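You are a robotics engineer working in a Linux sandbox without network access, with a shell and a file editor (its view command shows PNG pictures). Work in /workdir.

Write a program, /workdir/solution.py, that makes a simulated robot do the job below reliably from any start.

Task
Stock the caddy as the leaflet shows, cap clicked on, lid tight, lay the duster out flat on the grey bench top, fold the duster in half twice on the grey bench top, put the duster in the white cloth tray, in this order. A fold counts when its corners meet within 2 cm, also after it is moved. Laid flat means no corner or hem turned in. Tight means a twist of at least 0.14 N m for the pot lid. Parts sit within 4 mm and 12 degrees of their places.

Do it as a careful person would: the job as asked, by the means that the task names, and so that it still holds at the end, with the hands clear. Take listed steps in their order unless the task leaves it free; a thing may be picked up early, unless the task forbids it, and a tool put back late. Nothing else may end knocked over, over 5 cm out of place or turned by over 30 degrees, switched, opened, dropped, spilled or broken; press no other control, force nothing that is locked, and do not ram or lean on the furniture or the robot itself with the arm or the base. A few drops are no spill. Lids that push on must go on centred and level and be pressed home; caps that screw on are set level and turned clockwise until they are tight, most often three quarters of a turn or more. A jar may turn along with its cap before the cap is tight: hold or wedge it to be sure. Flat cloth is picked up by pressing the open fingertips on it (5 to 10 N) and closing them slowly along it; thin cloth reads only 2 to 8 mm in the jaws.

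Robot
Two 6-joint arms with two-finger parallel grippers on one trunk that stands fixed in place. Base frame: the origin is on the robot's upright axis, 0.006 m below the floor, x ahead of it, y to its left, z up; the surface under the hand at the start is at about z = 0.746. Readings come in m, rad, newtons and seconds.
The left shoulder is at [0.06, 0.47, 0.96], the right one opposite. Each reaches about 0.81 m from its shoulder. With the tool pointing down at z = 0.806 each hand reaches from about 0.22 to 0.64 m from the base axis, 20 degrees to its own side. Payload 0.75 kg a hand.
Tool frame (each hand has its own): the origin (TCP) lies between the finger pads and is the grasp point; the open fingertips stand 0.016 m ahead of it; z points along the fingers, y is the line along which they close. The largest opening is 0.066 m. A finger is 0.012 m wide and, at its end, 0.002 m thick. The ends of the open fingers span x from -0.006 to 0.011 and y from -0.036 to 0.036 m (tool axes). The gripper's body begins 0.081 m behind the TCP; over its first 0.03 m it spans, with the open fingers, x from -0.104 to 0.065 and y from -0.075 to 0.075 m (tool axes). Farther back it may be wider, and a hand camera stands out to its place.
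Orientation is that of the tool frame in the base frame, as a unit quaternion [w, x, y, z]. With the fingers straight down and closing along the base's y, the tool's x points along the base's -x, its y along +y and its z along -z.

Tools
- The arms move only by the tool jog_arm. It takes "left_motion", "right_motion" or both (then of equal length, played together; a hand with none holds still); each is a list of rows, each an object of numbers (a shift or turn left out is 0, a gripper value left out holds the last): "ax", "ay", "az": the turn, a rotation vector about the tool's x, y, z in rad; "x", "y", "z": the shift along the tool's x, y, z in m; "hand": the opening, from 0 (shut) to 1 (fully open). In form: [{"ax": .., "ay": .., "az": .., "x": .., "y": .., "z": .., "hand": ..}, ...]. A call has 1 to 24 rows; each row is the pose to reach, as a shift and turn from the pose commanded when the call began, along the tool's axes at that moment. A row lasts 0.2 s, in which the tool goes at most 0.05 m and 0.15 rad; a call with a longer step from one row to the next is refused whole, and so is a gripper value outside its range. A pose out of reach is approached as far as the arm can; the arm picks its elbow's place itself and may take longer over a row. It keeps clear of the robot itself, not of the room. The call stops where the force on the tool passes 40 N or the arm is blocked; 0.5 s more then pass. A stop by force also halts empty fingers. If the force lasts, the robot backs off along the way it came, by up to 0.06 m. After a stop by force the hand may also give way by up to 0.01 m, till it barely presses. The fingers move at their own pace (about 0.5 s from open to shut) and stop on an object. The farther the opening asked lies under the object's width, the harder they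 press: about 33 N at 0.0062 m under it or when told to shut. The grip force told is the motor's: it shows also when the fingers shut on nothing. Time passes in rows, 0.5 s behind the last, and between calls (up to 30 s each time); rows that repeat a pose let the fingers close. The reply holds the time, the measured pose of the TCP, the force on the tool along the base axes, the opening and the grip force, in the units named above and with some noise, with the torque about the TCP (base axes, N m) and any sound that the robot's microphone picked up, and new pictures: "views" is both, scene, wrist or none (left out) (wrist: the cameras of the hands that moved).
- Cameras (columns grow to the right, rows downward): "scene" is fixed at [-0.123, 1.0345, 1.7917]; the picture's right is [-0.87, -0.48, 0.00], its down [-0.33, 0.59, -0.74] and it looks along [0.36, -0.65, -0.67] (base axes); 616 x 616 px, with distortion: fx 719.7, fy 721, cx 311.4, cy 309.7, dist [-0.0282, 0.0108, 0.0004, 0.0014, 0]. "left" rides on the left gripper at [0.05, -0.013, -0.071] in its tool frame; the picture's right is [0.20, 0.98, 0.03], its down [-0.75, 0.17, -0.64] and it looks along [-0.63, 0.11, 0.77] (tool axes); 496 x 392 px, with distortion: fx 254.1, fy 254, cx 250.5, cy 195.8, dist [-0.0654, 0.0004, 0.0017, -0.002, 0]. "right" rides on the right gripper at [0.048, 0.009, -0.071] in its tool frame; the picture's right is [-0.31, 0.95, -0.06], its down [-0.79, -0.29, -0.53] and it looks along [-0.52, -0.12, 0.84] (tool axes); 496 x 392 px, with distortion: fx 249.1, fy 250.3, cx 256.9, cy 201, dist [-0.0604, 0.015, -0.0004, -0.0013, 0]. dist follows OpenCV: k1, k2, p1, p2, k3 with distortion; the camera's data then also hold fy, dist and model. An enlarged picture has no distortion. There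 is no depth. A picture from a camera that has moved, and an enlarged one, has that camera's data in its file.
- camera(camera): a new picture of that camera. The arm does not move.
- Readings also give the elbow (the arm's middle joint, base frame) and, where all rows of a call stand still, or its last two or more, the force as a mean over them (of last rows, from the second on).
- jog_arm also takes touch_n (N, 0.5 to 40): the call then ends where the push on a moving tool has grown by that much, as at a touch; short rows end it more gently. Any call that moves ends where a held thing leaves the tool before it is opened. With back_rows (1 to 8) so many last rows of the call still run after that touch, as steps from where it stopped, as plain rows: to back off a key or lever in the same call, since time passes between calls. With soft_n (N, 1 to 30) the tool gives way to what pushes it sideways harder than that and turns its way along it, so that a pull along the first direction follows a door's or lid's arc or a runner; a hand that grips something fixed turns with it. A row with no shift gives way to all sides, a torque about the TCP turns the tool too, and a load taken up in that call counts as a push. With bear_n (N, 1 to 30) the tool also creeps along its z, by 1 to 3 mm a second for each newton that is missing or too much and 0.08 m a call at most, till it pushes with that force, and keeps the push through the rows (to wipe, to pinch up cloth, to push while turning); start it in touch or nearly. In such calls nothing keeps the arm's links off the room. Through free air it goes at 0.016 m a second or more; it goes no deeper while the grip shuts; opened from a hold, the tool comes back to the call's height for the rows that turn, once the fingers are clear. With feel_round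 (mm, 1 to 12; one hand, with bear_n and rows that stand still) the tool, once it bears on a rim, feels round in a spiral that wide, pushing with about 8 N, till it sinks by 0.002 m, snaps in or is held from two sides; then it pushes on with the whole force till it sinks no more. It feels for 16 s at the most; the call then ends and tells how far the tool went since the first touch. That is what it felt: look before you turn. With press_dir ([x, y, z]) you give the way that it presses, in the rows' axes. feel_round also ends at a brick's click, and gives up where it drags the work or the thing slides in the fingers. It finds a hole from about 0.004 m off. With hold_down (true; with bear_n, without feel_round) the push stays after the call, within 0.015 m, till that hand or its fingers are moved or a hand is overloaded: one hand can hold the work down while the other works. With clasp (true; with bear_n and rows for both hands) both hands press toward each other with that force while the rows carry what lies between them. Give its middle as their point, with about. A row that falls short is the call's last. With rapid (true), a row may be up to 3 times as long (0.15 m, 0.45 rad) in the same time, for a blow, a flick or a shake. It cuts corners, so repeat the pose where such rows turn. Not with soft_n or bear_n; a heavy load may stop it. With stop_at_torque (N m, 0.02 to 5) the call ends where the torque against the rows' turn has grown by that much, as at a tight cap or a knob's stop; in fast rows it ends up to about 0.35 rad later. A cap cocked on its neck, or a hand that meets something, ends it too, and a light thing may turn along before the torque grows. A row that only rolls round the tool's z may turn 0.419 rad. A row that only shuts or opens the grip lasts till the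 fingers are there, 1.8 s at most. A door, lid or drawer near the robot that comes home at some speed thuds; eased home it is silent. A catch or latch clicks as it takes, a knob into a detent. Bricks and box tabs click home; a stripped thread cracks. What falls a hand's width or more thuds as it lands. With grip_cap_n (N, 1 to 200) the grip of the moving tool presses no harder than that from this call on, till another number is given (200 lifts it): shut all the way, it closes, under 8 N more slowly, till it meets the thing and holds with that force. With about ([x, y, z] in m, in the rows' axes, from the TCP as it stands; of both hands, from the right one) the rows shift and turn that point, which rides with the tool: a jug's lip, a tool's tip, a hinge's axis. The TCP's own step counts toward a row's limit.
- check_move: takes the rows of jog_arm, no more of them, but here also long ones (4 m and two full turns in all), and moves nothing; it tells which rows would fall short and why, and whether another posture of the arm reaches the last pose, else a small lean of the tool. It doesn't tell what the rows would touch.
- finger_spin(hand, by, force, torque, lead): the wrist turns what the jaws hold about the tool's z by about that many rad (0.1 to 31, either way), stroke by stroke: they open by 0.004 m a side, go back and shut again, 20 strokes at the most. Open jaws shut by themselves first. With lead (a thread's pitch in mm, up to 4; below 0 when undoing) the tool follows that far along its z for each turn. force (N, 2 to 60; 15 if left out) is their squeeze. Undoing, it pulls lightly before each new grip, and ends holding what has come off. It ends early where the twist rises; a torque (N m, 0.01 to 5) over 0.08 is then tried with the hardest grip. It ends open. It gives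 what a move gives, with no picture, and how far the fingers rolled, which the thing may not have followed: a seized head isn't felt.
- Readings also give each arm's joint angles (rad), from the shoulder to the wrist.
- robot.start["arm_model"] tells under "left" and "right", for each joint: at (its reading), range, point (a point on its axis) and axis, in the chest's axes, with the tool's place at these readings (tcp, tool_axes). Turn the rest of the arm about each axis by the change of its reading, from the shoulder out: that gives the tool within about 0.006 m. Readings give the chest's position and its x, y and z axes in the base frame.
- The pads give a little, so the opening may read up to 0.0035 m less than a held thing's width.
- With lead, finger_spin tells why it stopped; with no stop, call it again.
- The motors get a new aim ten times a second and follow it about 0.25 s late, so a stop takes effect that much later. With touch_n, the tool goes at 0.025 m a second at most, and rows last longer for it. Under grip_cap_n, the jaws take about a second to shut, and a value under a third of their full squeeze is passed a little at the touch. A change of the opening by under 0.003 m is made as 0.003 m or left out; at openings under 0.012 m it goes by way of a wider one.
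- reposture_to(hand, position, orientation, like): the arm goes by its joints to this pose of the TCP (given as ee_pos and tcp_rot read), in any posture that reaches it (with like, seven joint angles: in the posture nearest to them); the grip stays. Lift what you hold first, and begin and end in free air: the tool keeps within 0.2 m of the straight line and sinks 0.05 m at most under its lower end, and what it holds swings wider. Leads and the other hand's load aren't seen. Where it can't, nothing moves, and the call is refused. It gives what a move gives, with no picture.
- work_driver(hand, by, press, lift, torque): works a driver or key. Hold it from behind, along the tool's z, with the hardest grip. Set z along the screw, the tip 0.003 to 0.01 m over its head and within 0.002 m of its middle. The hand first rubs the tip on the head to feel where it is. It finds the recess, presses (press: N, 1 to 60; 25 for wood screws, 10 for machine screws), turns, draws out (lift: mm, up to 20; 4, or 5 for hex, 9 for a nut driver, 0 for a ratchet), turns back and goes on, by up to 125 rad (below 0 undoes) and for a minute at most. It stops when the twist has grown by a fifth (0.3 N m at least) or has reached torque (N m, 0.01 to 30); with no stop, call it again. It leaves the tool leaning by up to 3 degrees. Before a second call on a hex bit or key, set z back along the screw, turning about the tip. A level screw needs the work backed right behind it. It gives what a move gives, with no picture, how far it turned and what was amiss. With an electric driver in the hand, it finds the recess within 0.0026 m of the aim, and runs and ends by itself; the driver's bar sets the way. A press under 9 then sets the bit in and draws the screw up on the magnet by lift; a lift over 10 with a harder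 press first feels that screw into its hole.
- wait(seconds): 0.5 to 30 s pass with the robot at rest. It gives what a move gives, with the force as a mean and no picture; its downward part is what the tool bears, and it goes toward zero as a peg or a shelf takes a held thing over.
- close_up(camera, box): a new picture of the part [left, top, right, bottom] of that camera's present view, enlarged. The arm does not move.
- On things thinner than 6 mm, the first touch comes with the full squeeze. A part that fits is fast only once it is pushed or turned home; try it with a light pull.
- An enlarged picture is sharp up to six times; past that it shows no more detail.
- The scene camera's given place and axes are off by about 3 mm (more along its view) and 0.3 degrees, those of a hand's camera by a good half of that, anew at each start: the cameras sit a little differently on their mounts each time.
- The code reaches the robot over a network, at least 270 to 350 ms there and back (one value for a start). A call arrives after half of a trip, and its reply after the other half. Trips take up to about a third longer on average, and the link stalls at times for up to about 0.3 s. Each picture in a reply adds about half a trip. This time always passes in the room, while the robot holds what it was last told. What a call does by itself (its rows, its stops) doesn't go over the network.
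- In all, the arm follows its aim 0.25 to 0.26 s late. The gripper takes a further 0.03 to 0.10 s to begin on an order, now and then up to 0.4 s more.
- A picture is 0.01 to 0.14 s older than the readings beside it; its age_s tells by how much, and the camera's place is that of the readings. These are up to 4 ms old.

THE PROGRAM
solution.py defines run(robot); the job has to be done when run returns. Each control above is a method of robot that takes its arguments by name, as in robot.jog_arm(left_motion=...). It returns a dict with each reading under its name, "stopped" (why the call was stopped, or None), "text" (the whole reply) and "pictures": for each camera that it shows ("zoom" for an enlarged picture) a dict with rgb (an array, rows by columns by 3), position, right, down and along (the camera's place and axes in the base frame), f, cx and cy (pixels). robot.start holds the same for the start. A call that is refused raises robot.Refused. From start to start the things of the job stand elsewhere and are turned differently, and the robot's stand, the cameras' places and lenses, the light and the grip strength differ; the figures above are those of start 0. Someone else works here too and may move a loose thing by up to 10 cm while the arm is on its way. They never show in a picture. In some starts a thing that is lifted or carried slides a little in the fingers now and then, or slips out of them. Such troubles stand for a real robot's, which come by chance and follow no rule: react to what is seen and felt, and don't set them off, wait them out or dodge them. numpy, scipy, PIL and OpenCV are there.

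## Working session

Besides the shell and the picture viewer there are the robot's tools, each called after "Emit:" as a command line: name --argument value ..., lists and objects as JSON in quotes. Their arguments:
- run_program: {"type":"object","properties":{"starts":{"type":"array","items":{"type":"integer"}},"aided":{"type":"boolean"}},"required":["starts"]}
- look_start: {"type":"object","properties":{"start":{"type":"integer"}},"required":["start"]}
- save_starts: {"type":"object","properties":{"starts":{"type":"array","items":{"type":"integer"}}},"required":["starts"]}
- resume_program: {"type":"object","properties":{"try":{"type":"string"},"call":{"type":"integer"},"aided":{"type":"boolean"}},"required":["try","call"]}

Start 0 reads:
time: 0.0
left_ee_pos: [0.3378, 0.0979, 0.9912]
left_tcp_rot: [-0.006, 0.003, 1.0, 0.007]
left_wrist_force: [0.1, -0.4, -0.5]
left_moment: [0.0, 0.02, -0.05]
left_grip_width: 0.066
left_grasp_force: 0.0
left_joint angles: [0.929, 0.391, 0.0, 1.26, 0.002, 1.51, 0.923]
left_elbow: [0.161, 0.334, 1.215]
right_ee_pos: [0.3656, -0.1999, 1.0369]
right_tcp_rot: [-0.007, -0.002, 1.0, -0.005]
right_wrist_force: [0.3, 1.0, 0.3]
right_moment: [0.01, 0.01, -0.01]
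right_grip_width: 0.066
right_grasp_force: 0.1
right_joint angles: [0.723, 0.178, 0.0, 1.421, 0.002, 1.562, 0.719]
right_elbow: [0.144, -0.396, 1.2448]
chest position: [0.0, 0.0, 0.9597]
chest axes: [[1.0, -0.0003, 0.0], [0.0003, 1.0, 0.0], [0.0, 0.0, 1.0]]
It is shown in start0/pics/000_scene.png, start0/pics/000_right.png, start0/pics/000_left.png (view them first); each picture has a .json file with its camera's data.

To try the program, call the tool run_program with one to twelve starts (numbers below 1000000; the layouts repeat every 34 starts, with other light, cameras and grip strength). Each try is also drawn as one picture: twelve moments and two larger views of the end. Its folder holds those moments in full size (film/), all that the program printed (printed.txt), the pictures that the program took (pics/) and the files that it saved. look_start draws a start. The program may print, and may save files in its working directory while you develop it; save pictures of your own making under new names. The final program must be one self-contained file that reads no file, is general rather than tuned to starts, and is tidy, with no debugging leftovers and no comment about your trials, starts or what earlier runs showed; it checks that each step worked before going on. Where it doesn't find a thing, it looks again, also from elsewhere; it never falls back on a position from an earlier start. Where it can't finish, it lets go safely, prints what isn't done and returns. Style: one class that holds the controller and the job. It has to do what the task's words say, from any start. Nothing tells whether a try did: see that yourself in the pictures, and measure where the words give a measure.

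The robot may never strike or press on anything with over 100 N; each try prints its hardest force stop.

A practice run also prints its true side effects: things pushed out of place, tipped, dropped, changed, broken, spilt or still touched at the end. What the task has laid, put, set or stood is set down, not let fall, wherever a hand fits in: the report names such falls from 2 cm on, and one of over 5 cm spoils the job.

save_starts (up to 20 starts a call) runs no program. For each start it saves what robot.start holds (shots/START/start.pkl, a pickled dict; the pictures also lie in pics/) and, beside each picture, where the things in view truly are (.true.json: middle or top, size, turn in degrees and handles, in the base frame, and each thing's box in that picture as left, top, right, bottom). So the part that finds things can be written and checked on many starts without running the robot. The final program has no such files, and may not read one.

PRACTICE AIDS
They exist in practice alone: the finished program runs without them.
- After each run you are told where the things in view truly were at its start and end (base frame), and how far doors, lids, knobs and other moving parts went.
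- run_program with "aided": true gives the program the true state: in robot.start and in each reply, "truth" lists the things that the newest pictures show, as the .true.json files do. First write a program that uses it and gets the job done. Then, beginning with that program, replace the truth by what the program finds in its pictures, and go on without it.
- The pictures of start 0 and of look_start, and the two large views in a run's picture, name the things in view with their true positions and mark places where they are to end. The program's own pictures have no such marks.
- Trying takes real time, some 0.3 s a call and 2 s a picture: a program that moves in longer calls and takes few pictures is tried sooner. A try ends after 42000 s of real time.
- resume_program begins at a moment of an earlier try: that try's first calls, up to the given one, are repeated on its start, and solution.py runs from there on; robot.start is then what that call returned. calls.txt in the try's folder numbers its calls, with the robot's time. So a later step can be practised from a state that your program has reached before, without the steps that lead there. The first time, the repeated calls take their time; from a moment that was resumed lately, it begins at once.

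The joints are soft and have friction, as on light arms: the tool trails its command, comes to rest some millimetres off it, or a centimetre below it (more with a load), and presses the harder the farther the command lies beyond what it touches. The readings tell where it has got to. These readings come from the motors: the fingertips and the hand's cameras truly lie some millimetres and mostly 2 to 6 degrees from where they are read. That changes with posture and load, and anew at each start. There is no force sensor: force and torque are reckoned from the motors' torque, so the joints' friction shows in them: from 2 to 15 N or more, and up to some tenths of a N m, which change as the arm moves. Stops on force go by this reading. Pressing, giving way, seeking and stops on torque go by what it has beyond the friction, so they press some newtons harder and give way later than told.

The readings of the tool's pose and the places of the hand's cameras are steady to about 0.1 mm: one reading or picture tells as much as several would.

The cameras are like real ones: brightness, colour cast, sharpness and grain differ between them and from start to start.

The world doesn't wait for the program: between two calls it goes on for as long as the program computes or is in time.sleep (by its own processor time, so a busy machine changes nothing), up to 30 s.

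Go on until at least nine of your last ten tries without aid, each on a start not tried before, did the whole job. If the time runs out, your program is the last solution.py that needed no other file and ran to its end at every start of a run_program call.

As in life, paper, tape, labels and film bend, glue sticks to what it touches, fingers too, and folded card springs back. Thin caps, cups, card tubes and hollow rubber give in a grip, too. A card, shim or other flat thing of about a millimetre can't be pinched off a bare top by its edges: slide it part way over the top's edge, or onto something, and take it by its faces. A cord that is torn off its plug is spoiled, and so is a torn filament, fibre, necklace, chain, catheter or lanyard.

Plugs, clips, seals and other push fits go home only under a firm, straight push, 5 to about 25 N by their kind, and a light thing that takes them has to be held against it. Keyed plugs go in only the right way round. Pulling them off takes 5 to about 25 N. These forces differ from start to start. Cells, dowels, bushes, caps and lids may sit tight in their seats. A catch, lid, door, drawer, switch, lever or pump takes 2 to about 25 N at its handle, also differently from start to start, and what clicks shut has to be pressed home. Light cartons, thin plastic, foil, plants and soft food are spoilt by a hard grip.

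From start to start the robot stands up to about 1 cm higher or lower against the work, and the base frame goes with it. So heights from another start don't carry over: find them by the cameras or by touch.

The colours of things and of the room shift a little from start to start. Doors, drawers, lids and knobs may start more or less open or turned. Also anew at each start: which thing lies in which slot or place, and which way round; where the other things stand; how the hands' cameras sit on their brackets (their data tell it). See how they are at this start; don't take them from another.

```bash
cd /workdir; ls -laR . | head -60; nproc; free -g; python3 -V; for f in start0/pics/*.json; do echo $f; cat $f; echo; done
```

```text
.:
total 16
drwxr-xr-x  4 agent agent 4096 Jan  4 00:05 .
drwxr-xr-x 22 root  root  4096 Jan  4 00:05 ..
drwxr-xr-x  2 agent agent 4096 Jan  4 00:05 pics
drwxr-xr-x  3 agent agent 4096 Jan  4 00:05 start0

./pics:
total 8
drwxr-xr-x 2 agent agent 4096 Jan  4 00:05 .
drwxr-xr-x 4 agent agent 4096 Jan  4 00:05 ..

./start0:
total 12
drwxr-xr-x 3 agent agent 4096 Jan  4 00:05 .
drwxr-xr-x 4 agent agent 4096 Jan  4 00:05 ..
drwxr-xr-x 2 agent agent 4096 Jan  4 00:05 pics

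./start0/pics:
total 1064
drwxr-xr-x 2 agent agent   4096 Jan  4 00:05 .
drwxr-xr-x 3 agent agent   4096 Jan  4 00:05 ..
-rw-r--r-- 1 agent agent    276 Jan  1  1970 000_left.json
-rw-r--r-- 1 agent agent 291717 Jan  1  1970 000_left.png
-rw-r--r-- 1 agent agent    277 Jan  1  1970 000_right.json
-rw-r--r-- 1 agent agent 300558 Jan  1  1970 000_right.png
-rw-r--r-- 1 agent agent    277 Jan  1  1970 000_scene.json
-rw-r--r-- 1 agent agent 470350 Jan  1  1970 000_scene.png
2
               total        used        free      shared  buff/cache   available
Mem:               3           0           3           0           0           3
Swap:              0           0           0
Python 3.13.15
start0/pics/000_left.json
{"position": [0.2891, 0.0835, 1.0635], "right": [-0.196, 0.9805, -0.0126], "down": [0.7558, 0.1593, 0.6352], "along": [0.6248, 0.1149, -0.7723], "f": 254.1, "cx": 250.5, "cy": 195.8, "fy": 254.0, "dist": [-0.0654, 0.0004, 0.0017, -0.002, 0], "model": "radial", "age_s": 0.047}
start0/pics/000_right.json
{"position": [0.3189, -0.1915, 1.1081], "right": [0.3066, 0.951, 0.0402], "down": [0.8027, -0.2809, 0.526], "along": [0.5115, -0.1291, -0.8495], "f": 249.1, "cx": 256.9, "cy": 201.0, "fy": 250.3, "dist": [-0.0604, 0.015, -0.0004, -0.0013, 0], "model": "radial", "age_s": 0.042}
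start0/pics/000_scene.json
{"position": [-0.123, 1.0345, 1.7917], "right": [-0.8747, -0.4847, 0.0], "down": [-0.3259, 0.5882, -0.7401], "along": [0.3587, -0.6474, -0.6725], "f": 719.7, "cx": 311.4, "cy": 309.7, "fy": 721.0, "dist": [-0.0282, 0.0108, 0.0004, 0.0014, 0], "model": "radial", "age_s": 0.101}
```

View /workdir/start0/pics/000_scene.png

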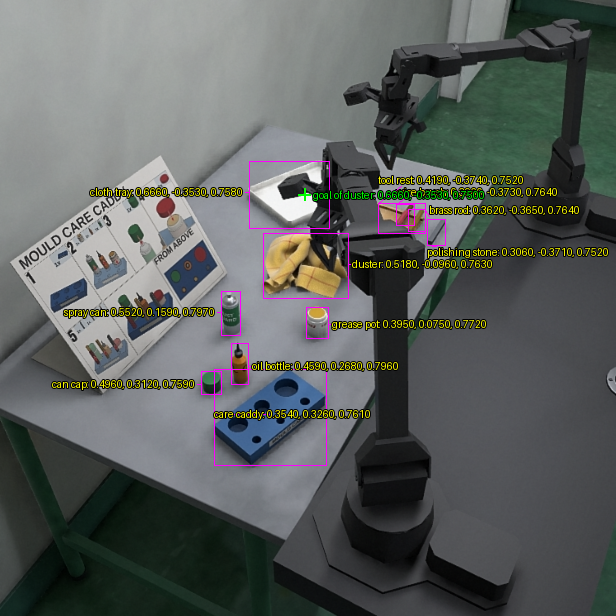

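View /workdir/start0/pics/000_left.png

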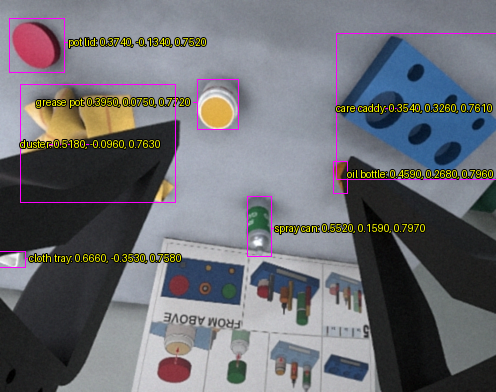

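View /workdir/start0/pics/000_right.png

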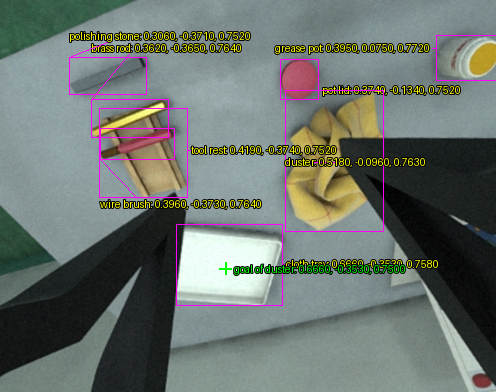

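Emit:
save_starts --starts '[0,1,2,3,4,5,6,7,8,9,10,11,12,13,14,15,16,17,18,19]'

```text
shots/0: start.pkl, pics/000_scene.true.json, pics/000_right.true.json, pics/000_left.true.json
shots/1: start.pkl, pics/000_scene.true.json, pics/000_right.true.json, pics/000_left.true.json
shots/2: start.pkl, pics/000_scene.true.json, pics/000_right.true.json, pics/000_left.true.json
shots/3: start.pkl, pics/000_scene.true.json, pics/000_right.true.json, pics/000_left.true.json
shots/4: start.pkl, pics/000_scene.true.json, pics/000_right.true.json, pics/000_left.true.json
shots/5: start.pkl, pics/000_scene.true.json, pics/000_right.true.json, pics/000_left.true.json
shots/6: start.pkl, pics/000_scene.true.json, pics/000_right.true.json, pics/000_left.true.json
shots/7: start.pkl, pics/000_scene.true.json, pics/000_right.true.json, pics/000_left.true.json
shots/8: start.pkl, pics/000_scene.true.json, pics/000_right.true.json, pics/000_left.true.json
shots/9: start.pkl, pics/000_scene.true.json, pics/000_right.true.json, pics/000_left.true.json
shots/10: start.pkl, pics/000_scene.true.json, pics/000_right.true.json, pics/000_left.true.json
shots/11: start.pkl, pics/000_scene.true.json, pics/000_right.true.json, pics/000_left.true.json
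shots/12: start.pkl, pics/000_scene.true.json, pics/000_right.true.json, pics/000_left.true.json
shots/13: start.pkl, pics/000_scene.true.json, pics/000_right.true.json, pics/000_left.true.json
shots/14: start.pkl, pics/000_scene.true.json, pics/000_right.true.json, pics/000_left.true.json
shots/15: start.pkl, pics/000_scene.true.json, pics/000_right.true.json, pics/000_left.true.json
shots/16: start.pkl, pics/000_scene.true.json, pics/000_right.true.json, pics/000_left.true.json
shots/17: start.pkl, pics/000_scene.true.json, pics/000_right.true.json, pics/000_left.true.json
shots/18: start.pkl, pics/000_scene.true.json, pics/000_right.true.json, pics/000_left.true.json
shots/19: start.pkl, pics/000_scene.true.json, pics/000_right.true.json, pics/000_left.true.json
```

```bash
cd /workdir; ls -la . shots shots/0 shots/0/* | head -80; pip list 2>/dev/null
```

```text
-rw-r--r--  1 agent agent 2309956 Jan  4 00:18 shots/0/start.pkl

.:
total 20
drwxr-xr-x  5 agent agent 4096 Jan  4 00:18 .
drwxr-xr-x 22 root  root  4096 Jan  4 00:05 ..
drwxr-xr-x  2 agent agent 4096 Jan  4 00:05 pics
drwxr-xr-x 22 agent agent 4096 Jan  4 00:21 shots
drwxr-xr-x  3 agent agent 4096 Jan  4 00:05 start0

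shots:
total 88
drwxr-xr-x 22 agent agent 4096 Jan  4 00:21 .
drwxr-xr-x  5 agent agent 4096 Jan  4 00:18 ..
drwxr-xr-x  3 agent agent 4096 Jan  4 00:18 0
drwxr-xr-x  3 agent agent 4096 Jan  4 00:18 1
drwxr-xr-x  3 agent agent 4096 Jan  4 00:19 10
drwxr-xr-x  3 agent agent 4096 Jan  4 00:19 11
drwxr-xr-x  3 agent agent 4096 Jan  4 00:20 12
drwxr-xr-x  3 agent agent 4096 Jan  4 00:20 13
drwxr-xr-x  3 agent agent 4096 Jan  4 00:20 14
drwxr-xr-x  3 agent agent 4096 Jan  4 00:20 15
drwxr-xr-x  3 agent agent 4096 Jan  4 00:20 16
drwxr-xr-x  3 agent agent 4096 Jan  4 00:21 17
drwxr-xr-x  3 agent agent 4096 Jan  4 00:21 18
drwxr-xr-x  3 agent agent 4096 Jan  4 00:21 19
drwxr-xr-x  3 agent agent 4096 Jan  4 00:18 2
drwxr-xr-x  3 agent agent 4096 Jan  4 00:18 3
drwxr-xr-x  3 agent agent 4096 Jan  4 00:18 4
drwxr-xr-x  3 agent agent 4096 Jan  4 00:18 5
drwxr-xr-x  3 agent agent 4096 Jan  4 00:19 6
drwxr-xr-x  3 agent agent 4096 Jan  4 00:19 7
drwxr-xr-x  3 agent agent 4096 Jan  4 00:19 8
drwxr-xr-x  3 agent agent 4096 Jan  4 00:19 9

shots/0:
total 2268
drwxr-xr-x  3 agent agent    4096 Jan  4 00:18 .
drwxr-xr-x 22 agent agent    4096 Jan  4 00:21 ..
drwxr-xr-x  2 agent agent    4096 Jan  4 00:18 pics
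-rw-r--r--  1 agent agent 2309956 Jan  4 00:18 start.pkl

shots/0/pics:
total 1084
drwxr-xr-x 2 agent agent   4096 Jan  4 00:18 .
drwxr-xr-x 3 agent agent   4096 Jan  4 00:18 ..
-rw-r--r-- 1 agent agent    276 Jan  1  1970 000_left.json
-rw-r--r-- 1 agent agent 295272 Jan  1  1970 000_left.png
-rw-r--r-- 1 agent agent   2285 Jan  1  1970 000_left.true.json
-rw-r--r-- 1 agent agent    277 Jan  1  1970 000_right.json
-rw-r--r-- 1 agent agent 303798 Jan  1  1970 000_right.png
-rw-r--r-- 1 agent agent   2314 Jan  1  1970 000_right.true.json
-rw-r--r-- 1 agent agent    277 Jan  1  1970 000_scene.json
-rw-r--r-- 1 agent agent 470594 Jan  1  1970 000_scene.png
-rw-r--r-- 1 agent agent   2412 Jan  1  1970 000_scene.true.json
```

```bash
cd /workdir; cat shots/0/pics/000_scene.true.json; echo; cat shots/0/pics/000_right.true.json; echo; python3 -c "
import pickle, numpy as np, cv2, scipy, pprint
print(np.__version__, cv2.__version__, scipy.__version__)
d=pickle.load(open('shots/0/start.pkl','rb'))
for k,v in d.items():
    if k=='pictures':
        for c,p in v.items():
            print(c,{a:(b if a!='rgb' else b.shape) for a,b in p.items()})
    else: print(k,':',v)
"
```

```text
{"time_s": 0.0, "things": [{"name": "care caddy", "centre": [0.354, 0.326, 0.761], "size": [0.19, 0.096, 0.03], "yaw": -105.0, "tilt": 0, "foot_top_z": [0.746, 0.776], "box": [214, 369, 326, 465]}, {"name": "spray can", "centre": [0.552, 0.159, 0.797], "size": [0.035, 0.035, 0.101], "yaw": -88.0, "tilt": 0, "foot_top_z": [0.746, 0.847], "box": [221, 291, 240, 335]}, {"name": "grease pot", "centre": [0.395, 0.075, 0.772], "size": [0.044, 0.044, 0.052], "yaw": 38.0, "tilt": 0, "foot_top_z": [0.746, 0.798], "box": [306, 307, 328, 338]}, {"name": "oil bottle", "centre": [0.459, 0.268, 0.796], "size": [0.028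, 0.028, 0.1], "yaw": -142.0, "tilt": 0, "foot_top_z": [0.746, 0.846], "box": [231, 343, 248, 384]}, {"name": "wire brush", "centre": [0.396, -0.373, 0.764], "size": [0.014, 0.014, 0.112], "yaw": 88.0, "tilt": 91, "foot_top_z": [0.756, 0.773], "box": [396, 204, 414, 225]}, {"name": "brass rod", "centre": [0.362, -0.365, 0.764], "size": [0.012, 0.014, 0.11], "yaw": -41.0, "tilt": 90, "foot_top_z": [0.758, 0.77], "box": [408, 209, 425, 231]}, {"name": "polishing stone", "centre": [0.306, -0.371, 0.752], "size": [0.012, 0.012, 0.1], "yaw": 27.0, "tilt": 90, "foot_top_z": [0.746, 0.758], "box": [427, 219, 445, 245]}, {"name": "can cap", "centre": [0.496, 0.312, 0.759], "size": [0.035, 0.035, 0.027], "yaw": -177.0, "tilt": 0, "foot_top_z": [0.746, 0.773], "box": [201, 371, 221, 394]}, {"name": "pot lid", "centre": [0.374, -0.134, 0.752], "size": [0.047, 0.047, 0.012], "yaw": 75.0, "tilt": 0, "foot_top_z": [0.746, 0.758]}, {"name": "duster", "centre": [0.518, -0.096, 0.763], "corners": [[0.632, -0.139, 0.752], [0.544, 0.026, 0.747], [0.414, -0.033, 0.747], [0.446, -0.16, 0.763]], "top_z": 0.806, "own_corners": [[0.414, -0.033, 0.747], [0.446, -0.16, 0.763], [0.577, -0.097, 0.747], [0.544, 0.026, 0.747]], "lies_open": 0.3, "box": [263, 233, 348, 298]}, {"name": "grey bench top", "top": [0.581, -0.058, 0.746], "size": [1.18, 0.68], "yaw": -87.0}, {"name": "white cloth tray", "top": [0.666, -0.353, 0.75], "size": [0.234, 0.184], "yaw": -114.0}, {"name": "tool rest", "centre": [0.419, -0.374, 0.752], "size": [0.08, 0.13, 0.012], "yaw": -91.0, "tilt": 0, "foot_top_z": [0.746, 0.758], "box": [378, 203, 425, 233]}, {"name": "cloth tray", "centre": [0.666, -0.353, 0.758], "size": [0.24, 0.19, 0.025], "yaw": -114.0, "tilt": 0, "foot_top_z": [0.746, 0.771], "box": [249, 161, 329, 228]}]}
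{"time_s": 0.0, "things": [{"name": "care caddy", "centre": [0.354, 0.326, 0.761], "size": [0.19, 0.096, 0.03], "yaw": -105.0, "tilt": 0, "foot_top_z": [0.746, 0.776]}, {"name": "spray can", "centre": [0.552, 0.159, 0.797], "size": [0.035, 0.035, 0.101], "yaw": -88.0, "tilt": 0, "foot_top_z": [0.746, 0.847]}, {"name": "grease pot", "centre": [0.395, 0.075, 0.772], "size": [0.044, 0.044, 0.052], "yaw": 38.0, "tilt": 0, "foot_top_z": [0.746, 0.798], "box": [436, 35, 500, 80]}, {"name": "oil bottle", "centre": [0.459, 0.268, 0.796], "size": [0.028, 0.028, 0.1], "yaw": -142.0, "tilt": 0, "foot_top_z": [0.746, 0.846]}, {"name": "wire brush", "centre": [0.396, -0.373, 0.764], "size": [0.014, 0.014, 0.112], "yaw": 88.0, "tilt": 91, "foot_top_z": [0.756, 0.773], "box": [100, 128, 174, 159]}, {"name": "brass rod", "centre": [0.362, -0.365, 0.764], "size": [0.012, 0.014, 0.11], "yaw": -41.0, "tilt": 90, "foot_top_z": [0.758, 0.77], "box": [91, 99, 168, 137]}, {"name": "polishing stone", "centre": [0.306, -0.371, 0.752], "size": [0.012, 0.012, 0.1], "yaw": 27.0, "tilt": 90, "foot_top_z": [0.746, 0.758], "box": [69, 57, 146, 94]}, {"name": "can cap", "centre": [0.496, 0.312, 0.759], "size": [0.035, 0.035, 0.027], "yaw": -177.0, "tilt": 0, "foot_top_z": [0.746, 0.773]}, {"name": "pot lid", "centre": [0.374, -0.134, 0.752], "size": [0.047, 0.047, 0.012], "yaw": 75.0, "tilt": 0, "foot_top_z": [0.746, 0.758], "box": [280, 59, 318, 99]}, {"name": "duster", "centre": [0.518, -0.096, 0.763], "corners": [[0.632, -0.139, 0.752], [0.544, 0.026, 0.747], [0.414, -0.033, 0.747], [0.446, -0.16, 0.763]], "top_z": 0.806, "own_corners": [[0.414, -0.033, 0.747], [0.446, -0.16, 0.763], [0.577, -0.097, 0.747], [0.544, 0.026, 0.747]], "lies_open": 0.3, "box": [285, 90, 383, 231]}, {"name": "grey bench top",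 "top": [0.581, -0.058, 0.746], "size": [1.18, 0.68], "yaw": -87.0}, {"name": "white cloth tray", "top": [0.666, -0.353, 0.75], "size": [0.234, 0.184], "yaw": -114.0}, {"name": "tool rest", "centre": [0.419, -0.374, 0.752], "size": [0.08, 0.13, 0.012], "yaw": -91.0, "tilt": 0, "foot_top_z": [0.746, 0.758], "box": [99, 108, 187, 197]}, {"name": "cloth tray", "centre": [0.666, -0.353, 0.758], "size": [0.24, 0.19, 0.025], "yaw": -114.0, "tilt": 0, "foot_top_z": [0.746, 0.771], "box": [176, 224, 282, 305]}]}
2.3.5 4.12.0 1.16.1
stopped : None
text : time: 0.0
left_ee_pos: [0.3378, 0.0979, 0.9912]
left_tcp_rot: [-0.006, 0.003, 1.0, 0.007]
left_wrist_force: [0.1, -0.4, -0.5]
left_moment: [0.0, 0.02, -0.05]
left_grip_width: 0.066
left_grasp_force: 0.0
left_joint angles: [0.929, 0.391, 0.0, 1.26, 0.002, 1.51, 0.923]
left_elbow: [0.161, 0.334, 1.215]
right_ee_pos: [0.3656, -0.1999, 1.0369]
right_tcp_rot: [-0.007, -0.002, 1.0, -0.005]
right_wrist_force: [0.3, 1.0, 0.3]
right_moment: [0.01, 0.01, -0.01]
right_grip_width: 0.066
right_grasp_force: 0.1
right_joint angles: [0.723, 0.178, 0.0, 1.421, 0.002, 1.562, 0.719]
right_elbow: [0.144, -0.396, 1.2448]
chest position: [0.0, 0.0, 0.9597]
chest axes: [[1.0, -0.0003, 0.0], [0.0003, 1.0, 0.0], [0.0, 0.0, 1.0]]
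time : 0.0
left_ee_pos : [0.3378, 0.0979, 0.9912]
left_tcp_rot : [-0.006, 0.003, 1.0, 0.007]
left_wrist_force : [0.1, -0.4, -0.5]
left_moment : [0.0, 0.02, -0.05]
left_grip_width : 0.066
left_grasp_force : 0.0
left_joint angles : [0.929, 0.391, 0.0, 1.26, 0.002, 1.51, 0.923]
left_elbow : [0.161, 0.334, 1.215]
right_ee_pos : [0.3656, -0.1999, 1.0369]
right_tcp_rot : [-0.007, -0.002, 1.0, -0.005]
right_wrist_force : [0.3, 1.0, 0.3]
right_moment : [0.01, 0.01, -0.01]
right_grip_width : 0.066
right_grasp_force : 0.1
right_joint angles : [0.723, 0.178, 0.0, 1.421, 0.002, 1.562, 0.719]
right_elbow : [0.144, -0.396, 1.2448]
chest position : [0.0, 0.0, 0.9597]
chest axes : [[1.0, -0.0003, 0.0], [0.0003, 1.0, 0.0], [0.0, 0.0, 1.0]]
scene {'position': array([-0.123 ,  1.0345,  1.7917]), 'right': array([-0.8747, -0.4847,  0.    ]), 'down': array([-0.3259,  0.5882, -0.7401]), 'along': array([ 0.3587, -0.6474, -0.6725]), 'f': 719.7, 'cx': 311.4, 'cy': 309.7, 'fy': 721.0, 'dist': array([-0.0282,  0.0108,  0.0004,  0.0014,  0.    ]), 'model': 'radial', 'age_s': 0.101, 'rgb': (616, 616, 3)}
right {'position': array([ 0.3189, -0.1915,  1.1081]), 'right': array([0.3066, 0.951 , 0.0402]), 'down': array([ 0.8027, -0.2809,  0.526 ]), 'along': array([ 0.5115, -0.1291, -0.8495]), 'f': 249.1, 'cx': 256.9, 'cy': 201.0, 'fy': 250.3, 'dist': array([-0.0604,  0.015 , -0.0004, -0.0013,  0.    ]), 'model': 'radial', 'age_s': 0.042, 'rgb': (392, 496, 3)}
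left {'position': array([0.2891, 0.0835, 1.0635]), 'right': array([-0.196 ,  0.9805, -0.0126]), 'down': array([0.7558, 0.1593, 0.6352]), 'along': array([ 0.6248,  0.1149, -0.7723]), 'f': 254.1, 'cx': 250.5, 'cy': 195.8, 'fy': 254.0, 'dist': array([-0.0654,  0.0004,  0.0017, -0.002 ,  0.    ]), 'model': 'radial', 'age_s': 0.047, 'rgb': (392, 496, 3)}
arm_model : {'left': {'at': [0.92869, 0.39026, 0.0, 1.26065, 0.00262, 1.50988, 0.92241], 'range': [[-3.05433, 3.05433], [-1.81514, 1.22173], [0.0, 0.0], [0.03491, 3.10669], [-3.05433, 3.05433], [-1.8326, 2.19911], [-3.05433, 3.05433]], 'point': [[0.06, 0.47, -0.0481], [0.06, 0.47, 0.0], [0.06, 0.47, 0.0], [0.1613, 0.3345, 0.2548], [0.2807, 0.1749, 0.2388], [0.3404, 0.095, 0.2308], [0.339, 0.0965, 0.1261]], 'axis': [[0.0, 0.0, -1.0], [0.8008, 0.5989, 0.0], [0.0, 0.0, 0.0], [0.8008, 0.5989, 0.0], [-0.597, 0.7983, 0.08], [0.8007, 0.5991, -0.0026], [0.0135, -0.0138, 0.9998]], 'slides': [False, False, False, False, False, False, False], 'tcp': [0.3378, 0.0978, 0.0311], 'tool_axes': [[-0.9999, 0.0051, 0.0128], [0.0053, 0.9999, 0.0137], [-0.0127, 0.0138, -0.9998]]}, 'right': {'at': [0.72326, 0.17802, 0.0, 1.42, 0.00192, 1.5619, 0.7189], 'range': [[-3.05433, 3.05433], [-1.81514, 1.22173], [0.0, 0.0], [0.03491, 3.10669], [-3.05433, 3.05433], [-1.8326, 2.19911], [-3.05433, 3.05433]], 'point': [[0.06, -0.47, -0.048], [0.06, -0.47, 0.0], [0.06, -0.47, 0.0], [0.1438, -0.396, 0.2847], [0.2936, -0.2637, 0.2792], [0.3686, -0.1975, 0.2765], [0.367, -0.1987, 0.1718]], 'axis': [[0.0, 0.0, 1.0], [-0.6619, 0.7496, 0.0], [0.0, 0.0, 0.0], [-0.6619, 0.7496, 0.0], [0.7493, 0.6616, -0.0273], [-0.6618, 0.7497, 0.002], [-0.0152, -0.0107, -0.9998]], 'slides': [False, False, False, False, False, False, False], 'tcp': [0.3656, -0.1997, 0.0768], 'tool_axes':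 [[-0.9999, -0.0036, 0.0144], [-0.0037, 0.9999, -0.0107], [-0.0144, -0.0107, -0.9998]]}}
```

```bash
cd /workdir; mkdir -p tmp; python3 -c "
import cv2, numpy as np
for g in range(4):
    ims=[cv2.imread(f'shots/{i}/pics/000_scene.png') for i in range(g*6,min(20,g*6+6))]
    while len(ims)<6: ims.append(ims[0]*0)
    cv2.imwrite(f'tmp/m{g}.png',np.vstack([np.hstack(ims[:3]),np.hstack(ims[3:])]))
"
```

```text
(no output)
```

View /workdir/tmp/m0.png

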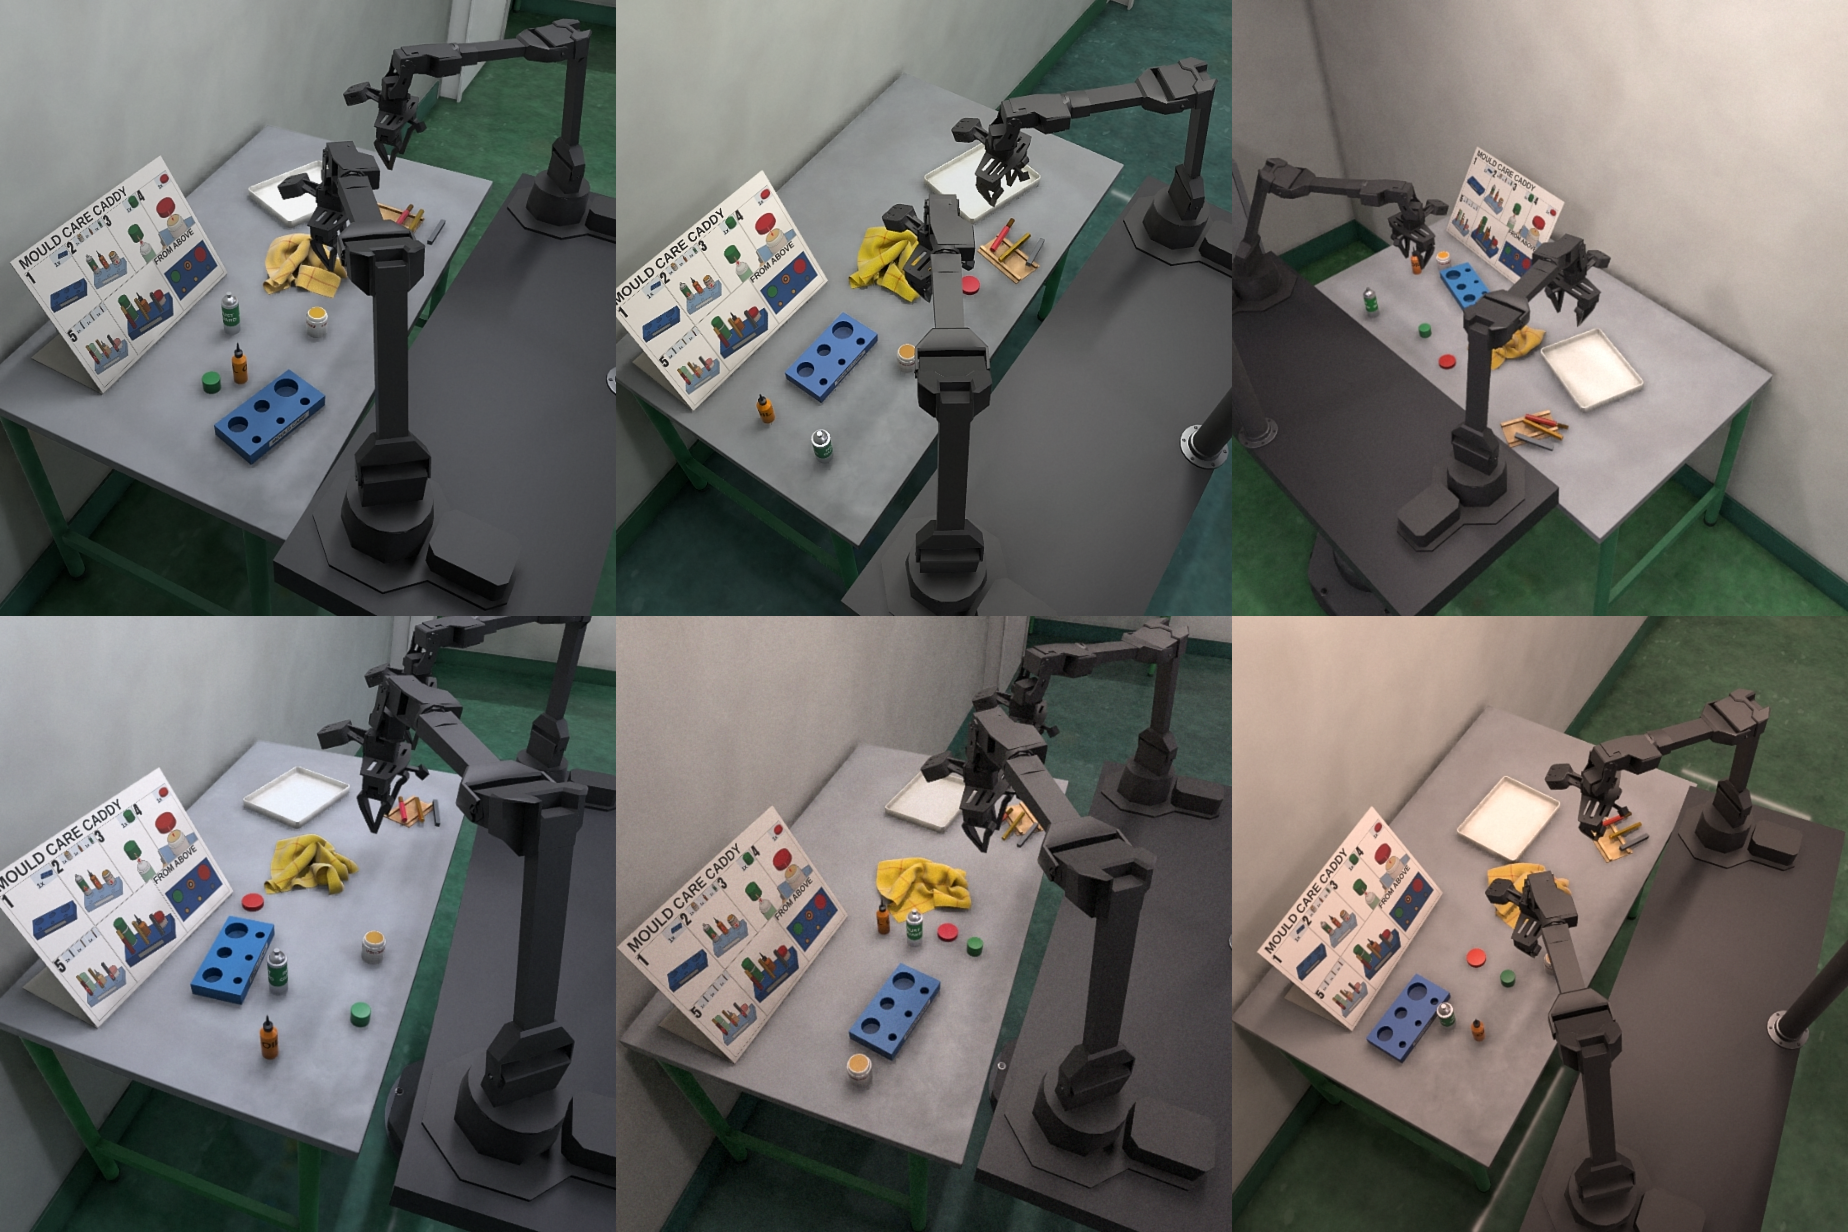

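View /workdir/tmp/m1.png

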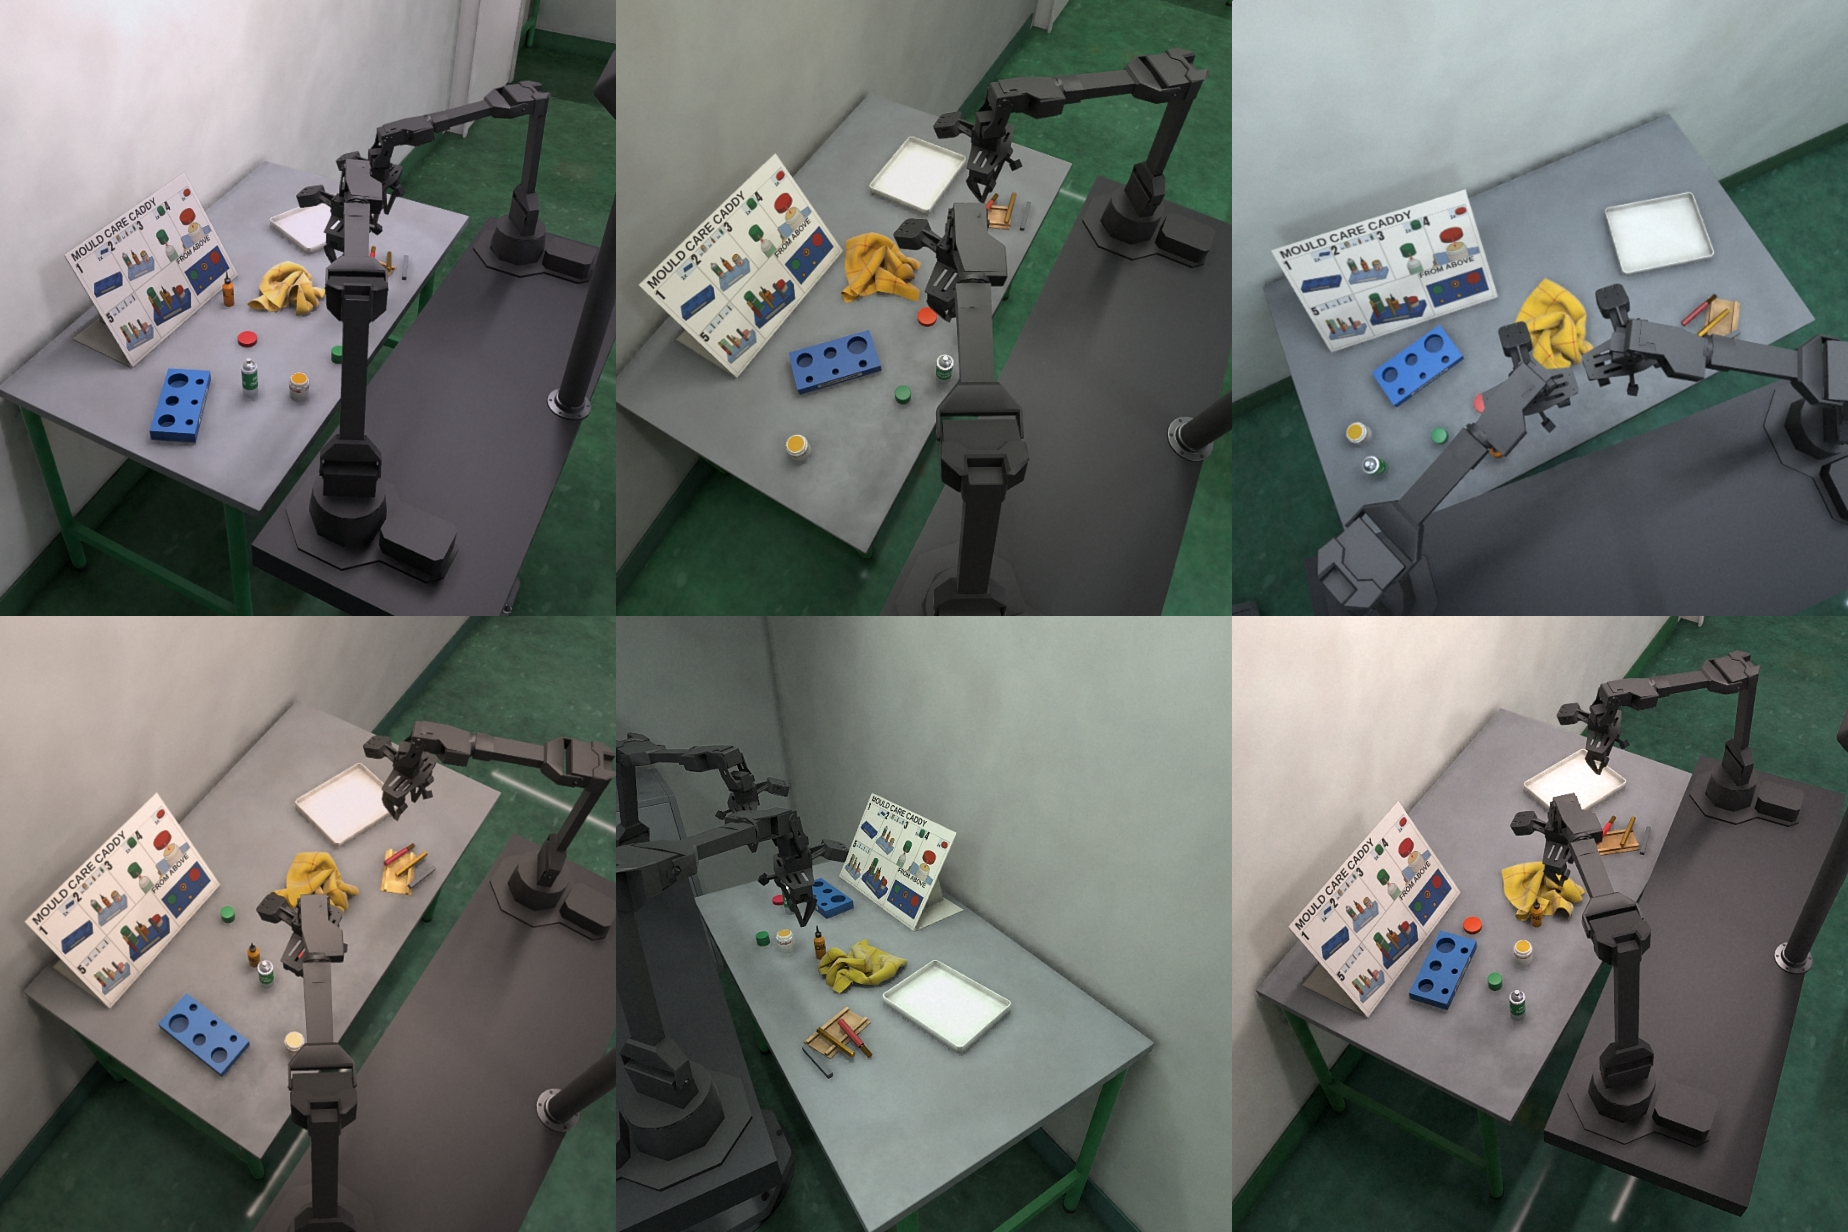

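Emit:
save_starts --starts '[20,21,22,23,24,25,26,27,28,29,30,31,32,33]'

```text
shots/20: start.pkl, pics/000_scene.true.json, pics/000_right.true.json, pics/000_left.true.json
shots/21: start.pkl, pics/000_scene.true.json, pics/000_right.true.json, pics/000_left.true.json
shots/22: start.pkl, pics/000_scene.true.json, pics/000_right.true.json, pics/000_left.true.json
shots/23: start.pkl, pics/000_scene.true.json, pics/000_right.true.json, pics/000_left.true.json
shots/24: start.pkl, pics/000_scene.true.json, pics/000_right.true.json, pics/000_left.true.json
shots/25: start.pkl, pics/000_scene.true.json, pics/000_right.true.json, pics/000_left.true.json
shots/26: start.pkl, pics/000_scene.true.json, pics/000_right.true.json, pics/000_left.true.json
shots/27: start.pkl, pics/000_scene.true.json, pics/000_right.true.json, pics/000_left.true.json
shots/28: start.pkl, pics/000_scene.true.json, pics/000_right.true.json, pics/000_left.true.json
shots/29: start.pkl, pics/000_scene.true.json, pics/000_right.true.json, pics/000_left.true.json
shots/30: start.pkl, pics/000_scene.true.json, pics/000_right.true.json, pics/000_left.true.json
shots/31: start.pkl, pics/000_scene.true.json, pics/000_right.true.json, pics/000_left.true.json
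shots/32: start.pkl, pics/000_scene.true.json, pics/000_right.true.json, pics/000_left.true.json
shots/33: start.pkl, pics/000_scene.true.json, pics/000_right.true.json, pics/000_left.true.json
```

```bash
cd /workdir; cat > tmp/tab.py <<'E'
import json,glob,numpy as np
rows={}
for i in range(34):
    try: t=json.load(open(f'shots/{i}/pics/000_scene.true.json'))['things']
    except Exception as e: continue
    d={x['name']:x for x in t}
    s=f'{i:2d} '
    for n,k in [('care caddy','cad'),('spray can','can'),('grease pot','pot'),('oil bottle','oil'),('can cap','cap'),('pot lid','lid'),('wire brush','br'),('brass rod','rod'),('polishing stone','st'),('duster','du'),('cloth tray','tray'),('tool rest','rest')]:
        x=d.get(n)
        if x is None: s+=f'{k}:-- '; continue
        c=x['centre']; s+=f"{k} {c[0]*100:.0f},{c[1]*100:.0f}"
        if k in('cad','tray','rest'): s+=f"@{x['yaw']:.0f}"
        if k in('br','rod','st'): s+=f"z{(c[2]-d['grey bench top']['top'][2])*1000:.0f}"
        s+=' '
    b=d['grey bench top']; s+=f"B {b['top']} {b['yaw']}"
    print(s)
    for n,x in d.items(): rows.setdefault(n,set()).add(tuple(x.get('size',[])))
for n in rows: print(n,rows[n])
for i in range(34):
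    c=json.load(open(f'shots/{i}/pics/000_scene.json')); print(i,c['position'],c['f'],end=' | ')
E
python3 tmp/tab.py
```

```text
 0 cad 35,33@-105 can 55,16 pot 40,8 oil 46,27 cap 50,31 lid 37,-13 br 40,-37z18 rod 36,-36z18 st 31,-37z6 du 52,-10 tray 67,-35@-114 rest 42,-37@-91 B [0.581, -0.058, 0.746] -87.0Traceback (most recent call last):
  File "/workdir/tmp/tab.py", line 13, in <module>
    if k in('br','rod','st'): s+=f"z{(c[2]-d['grey bench top']['top'][2])*1000:.0f}"
                                           ~^^^^^^^^^^^^^^^^^^
KeyError: 'grey bench top'
```

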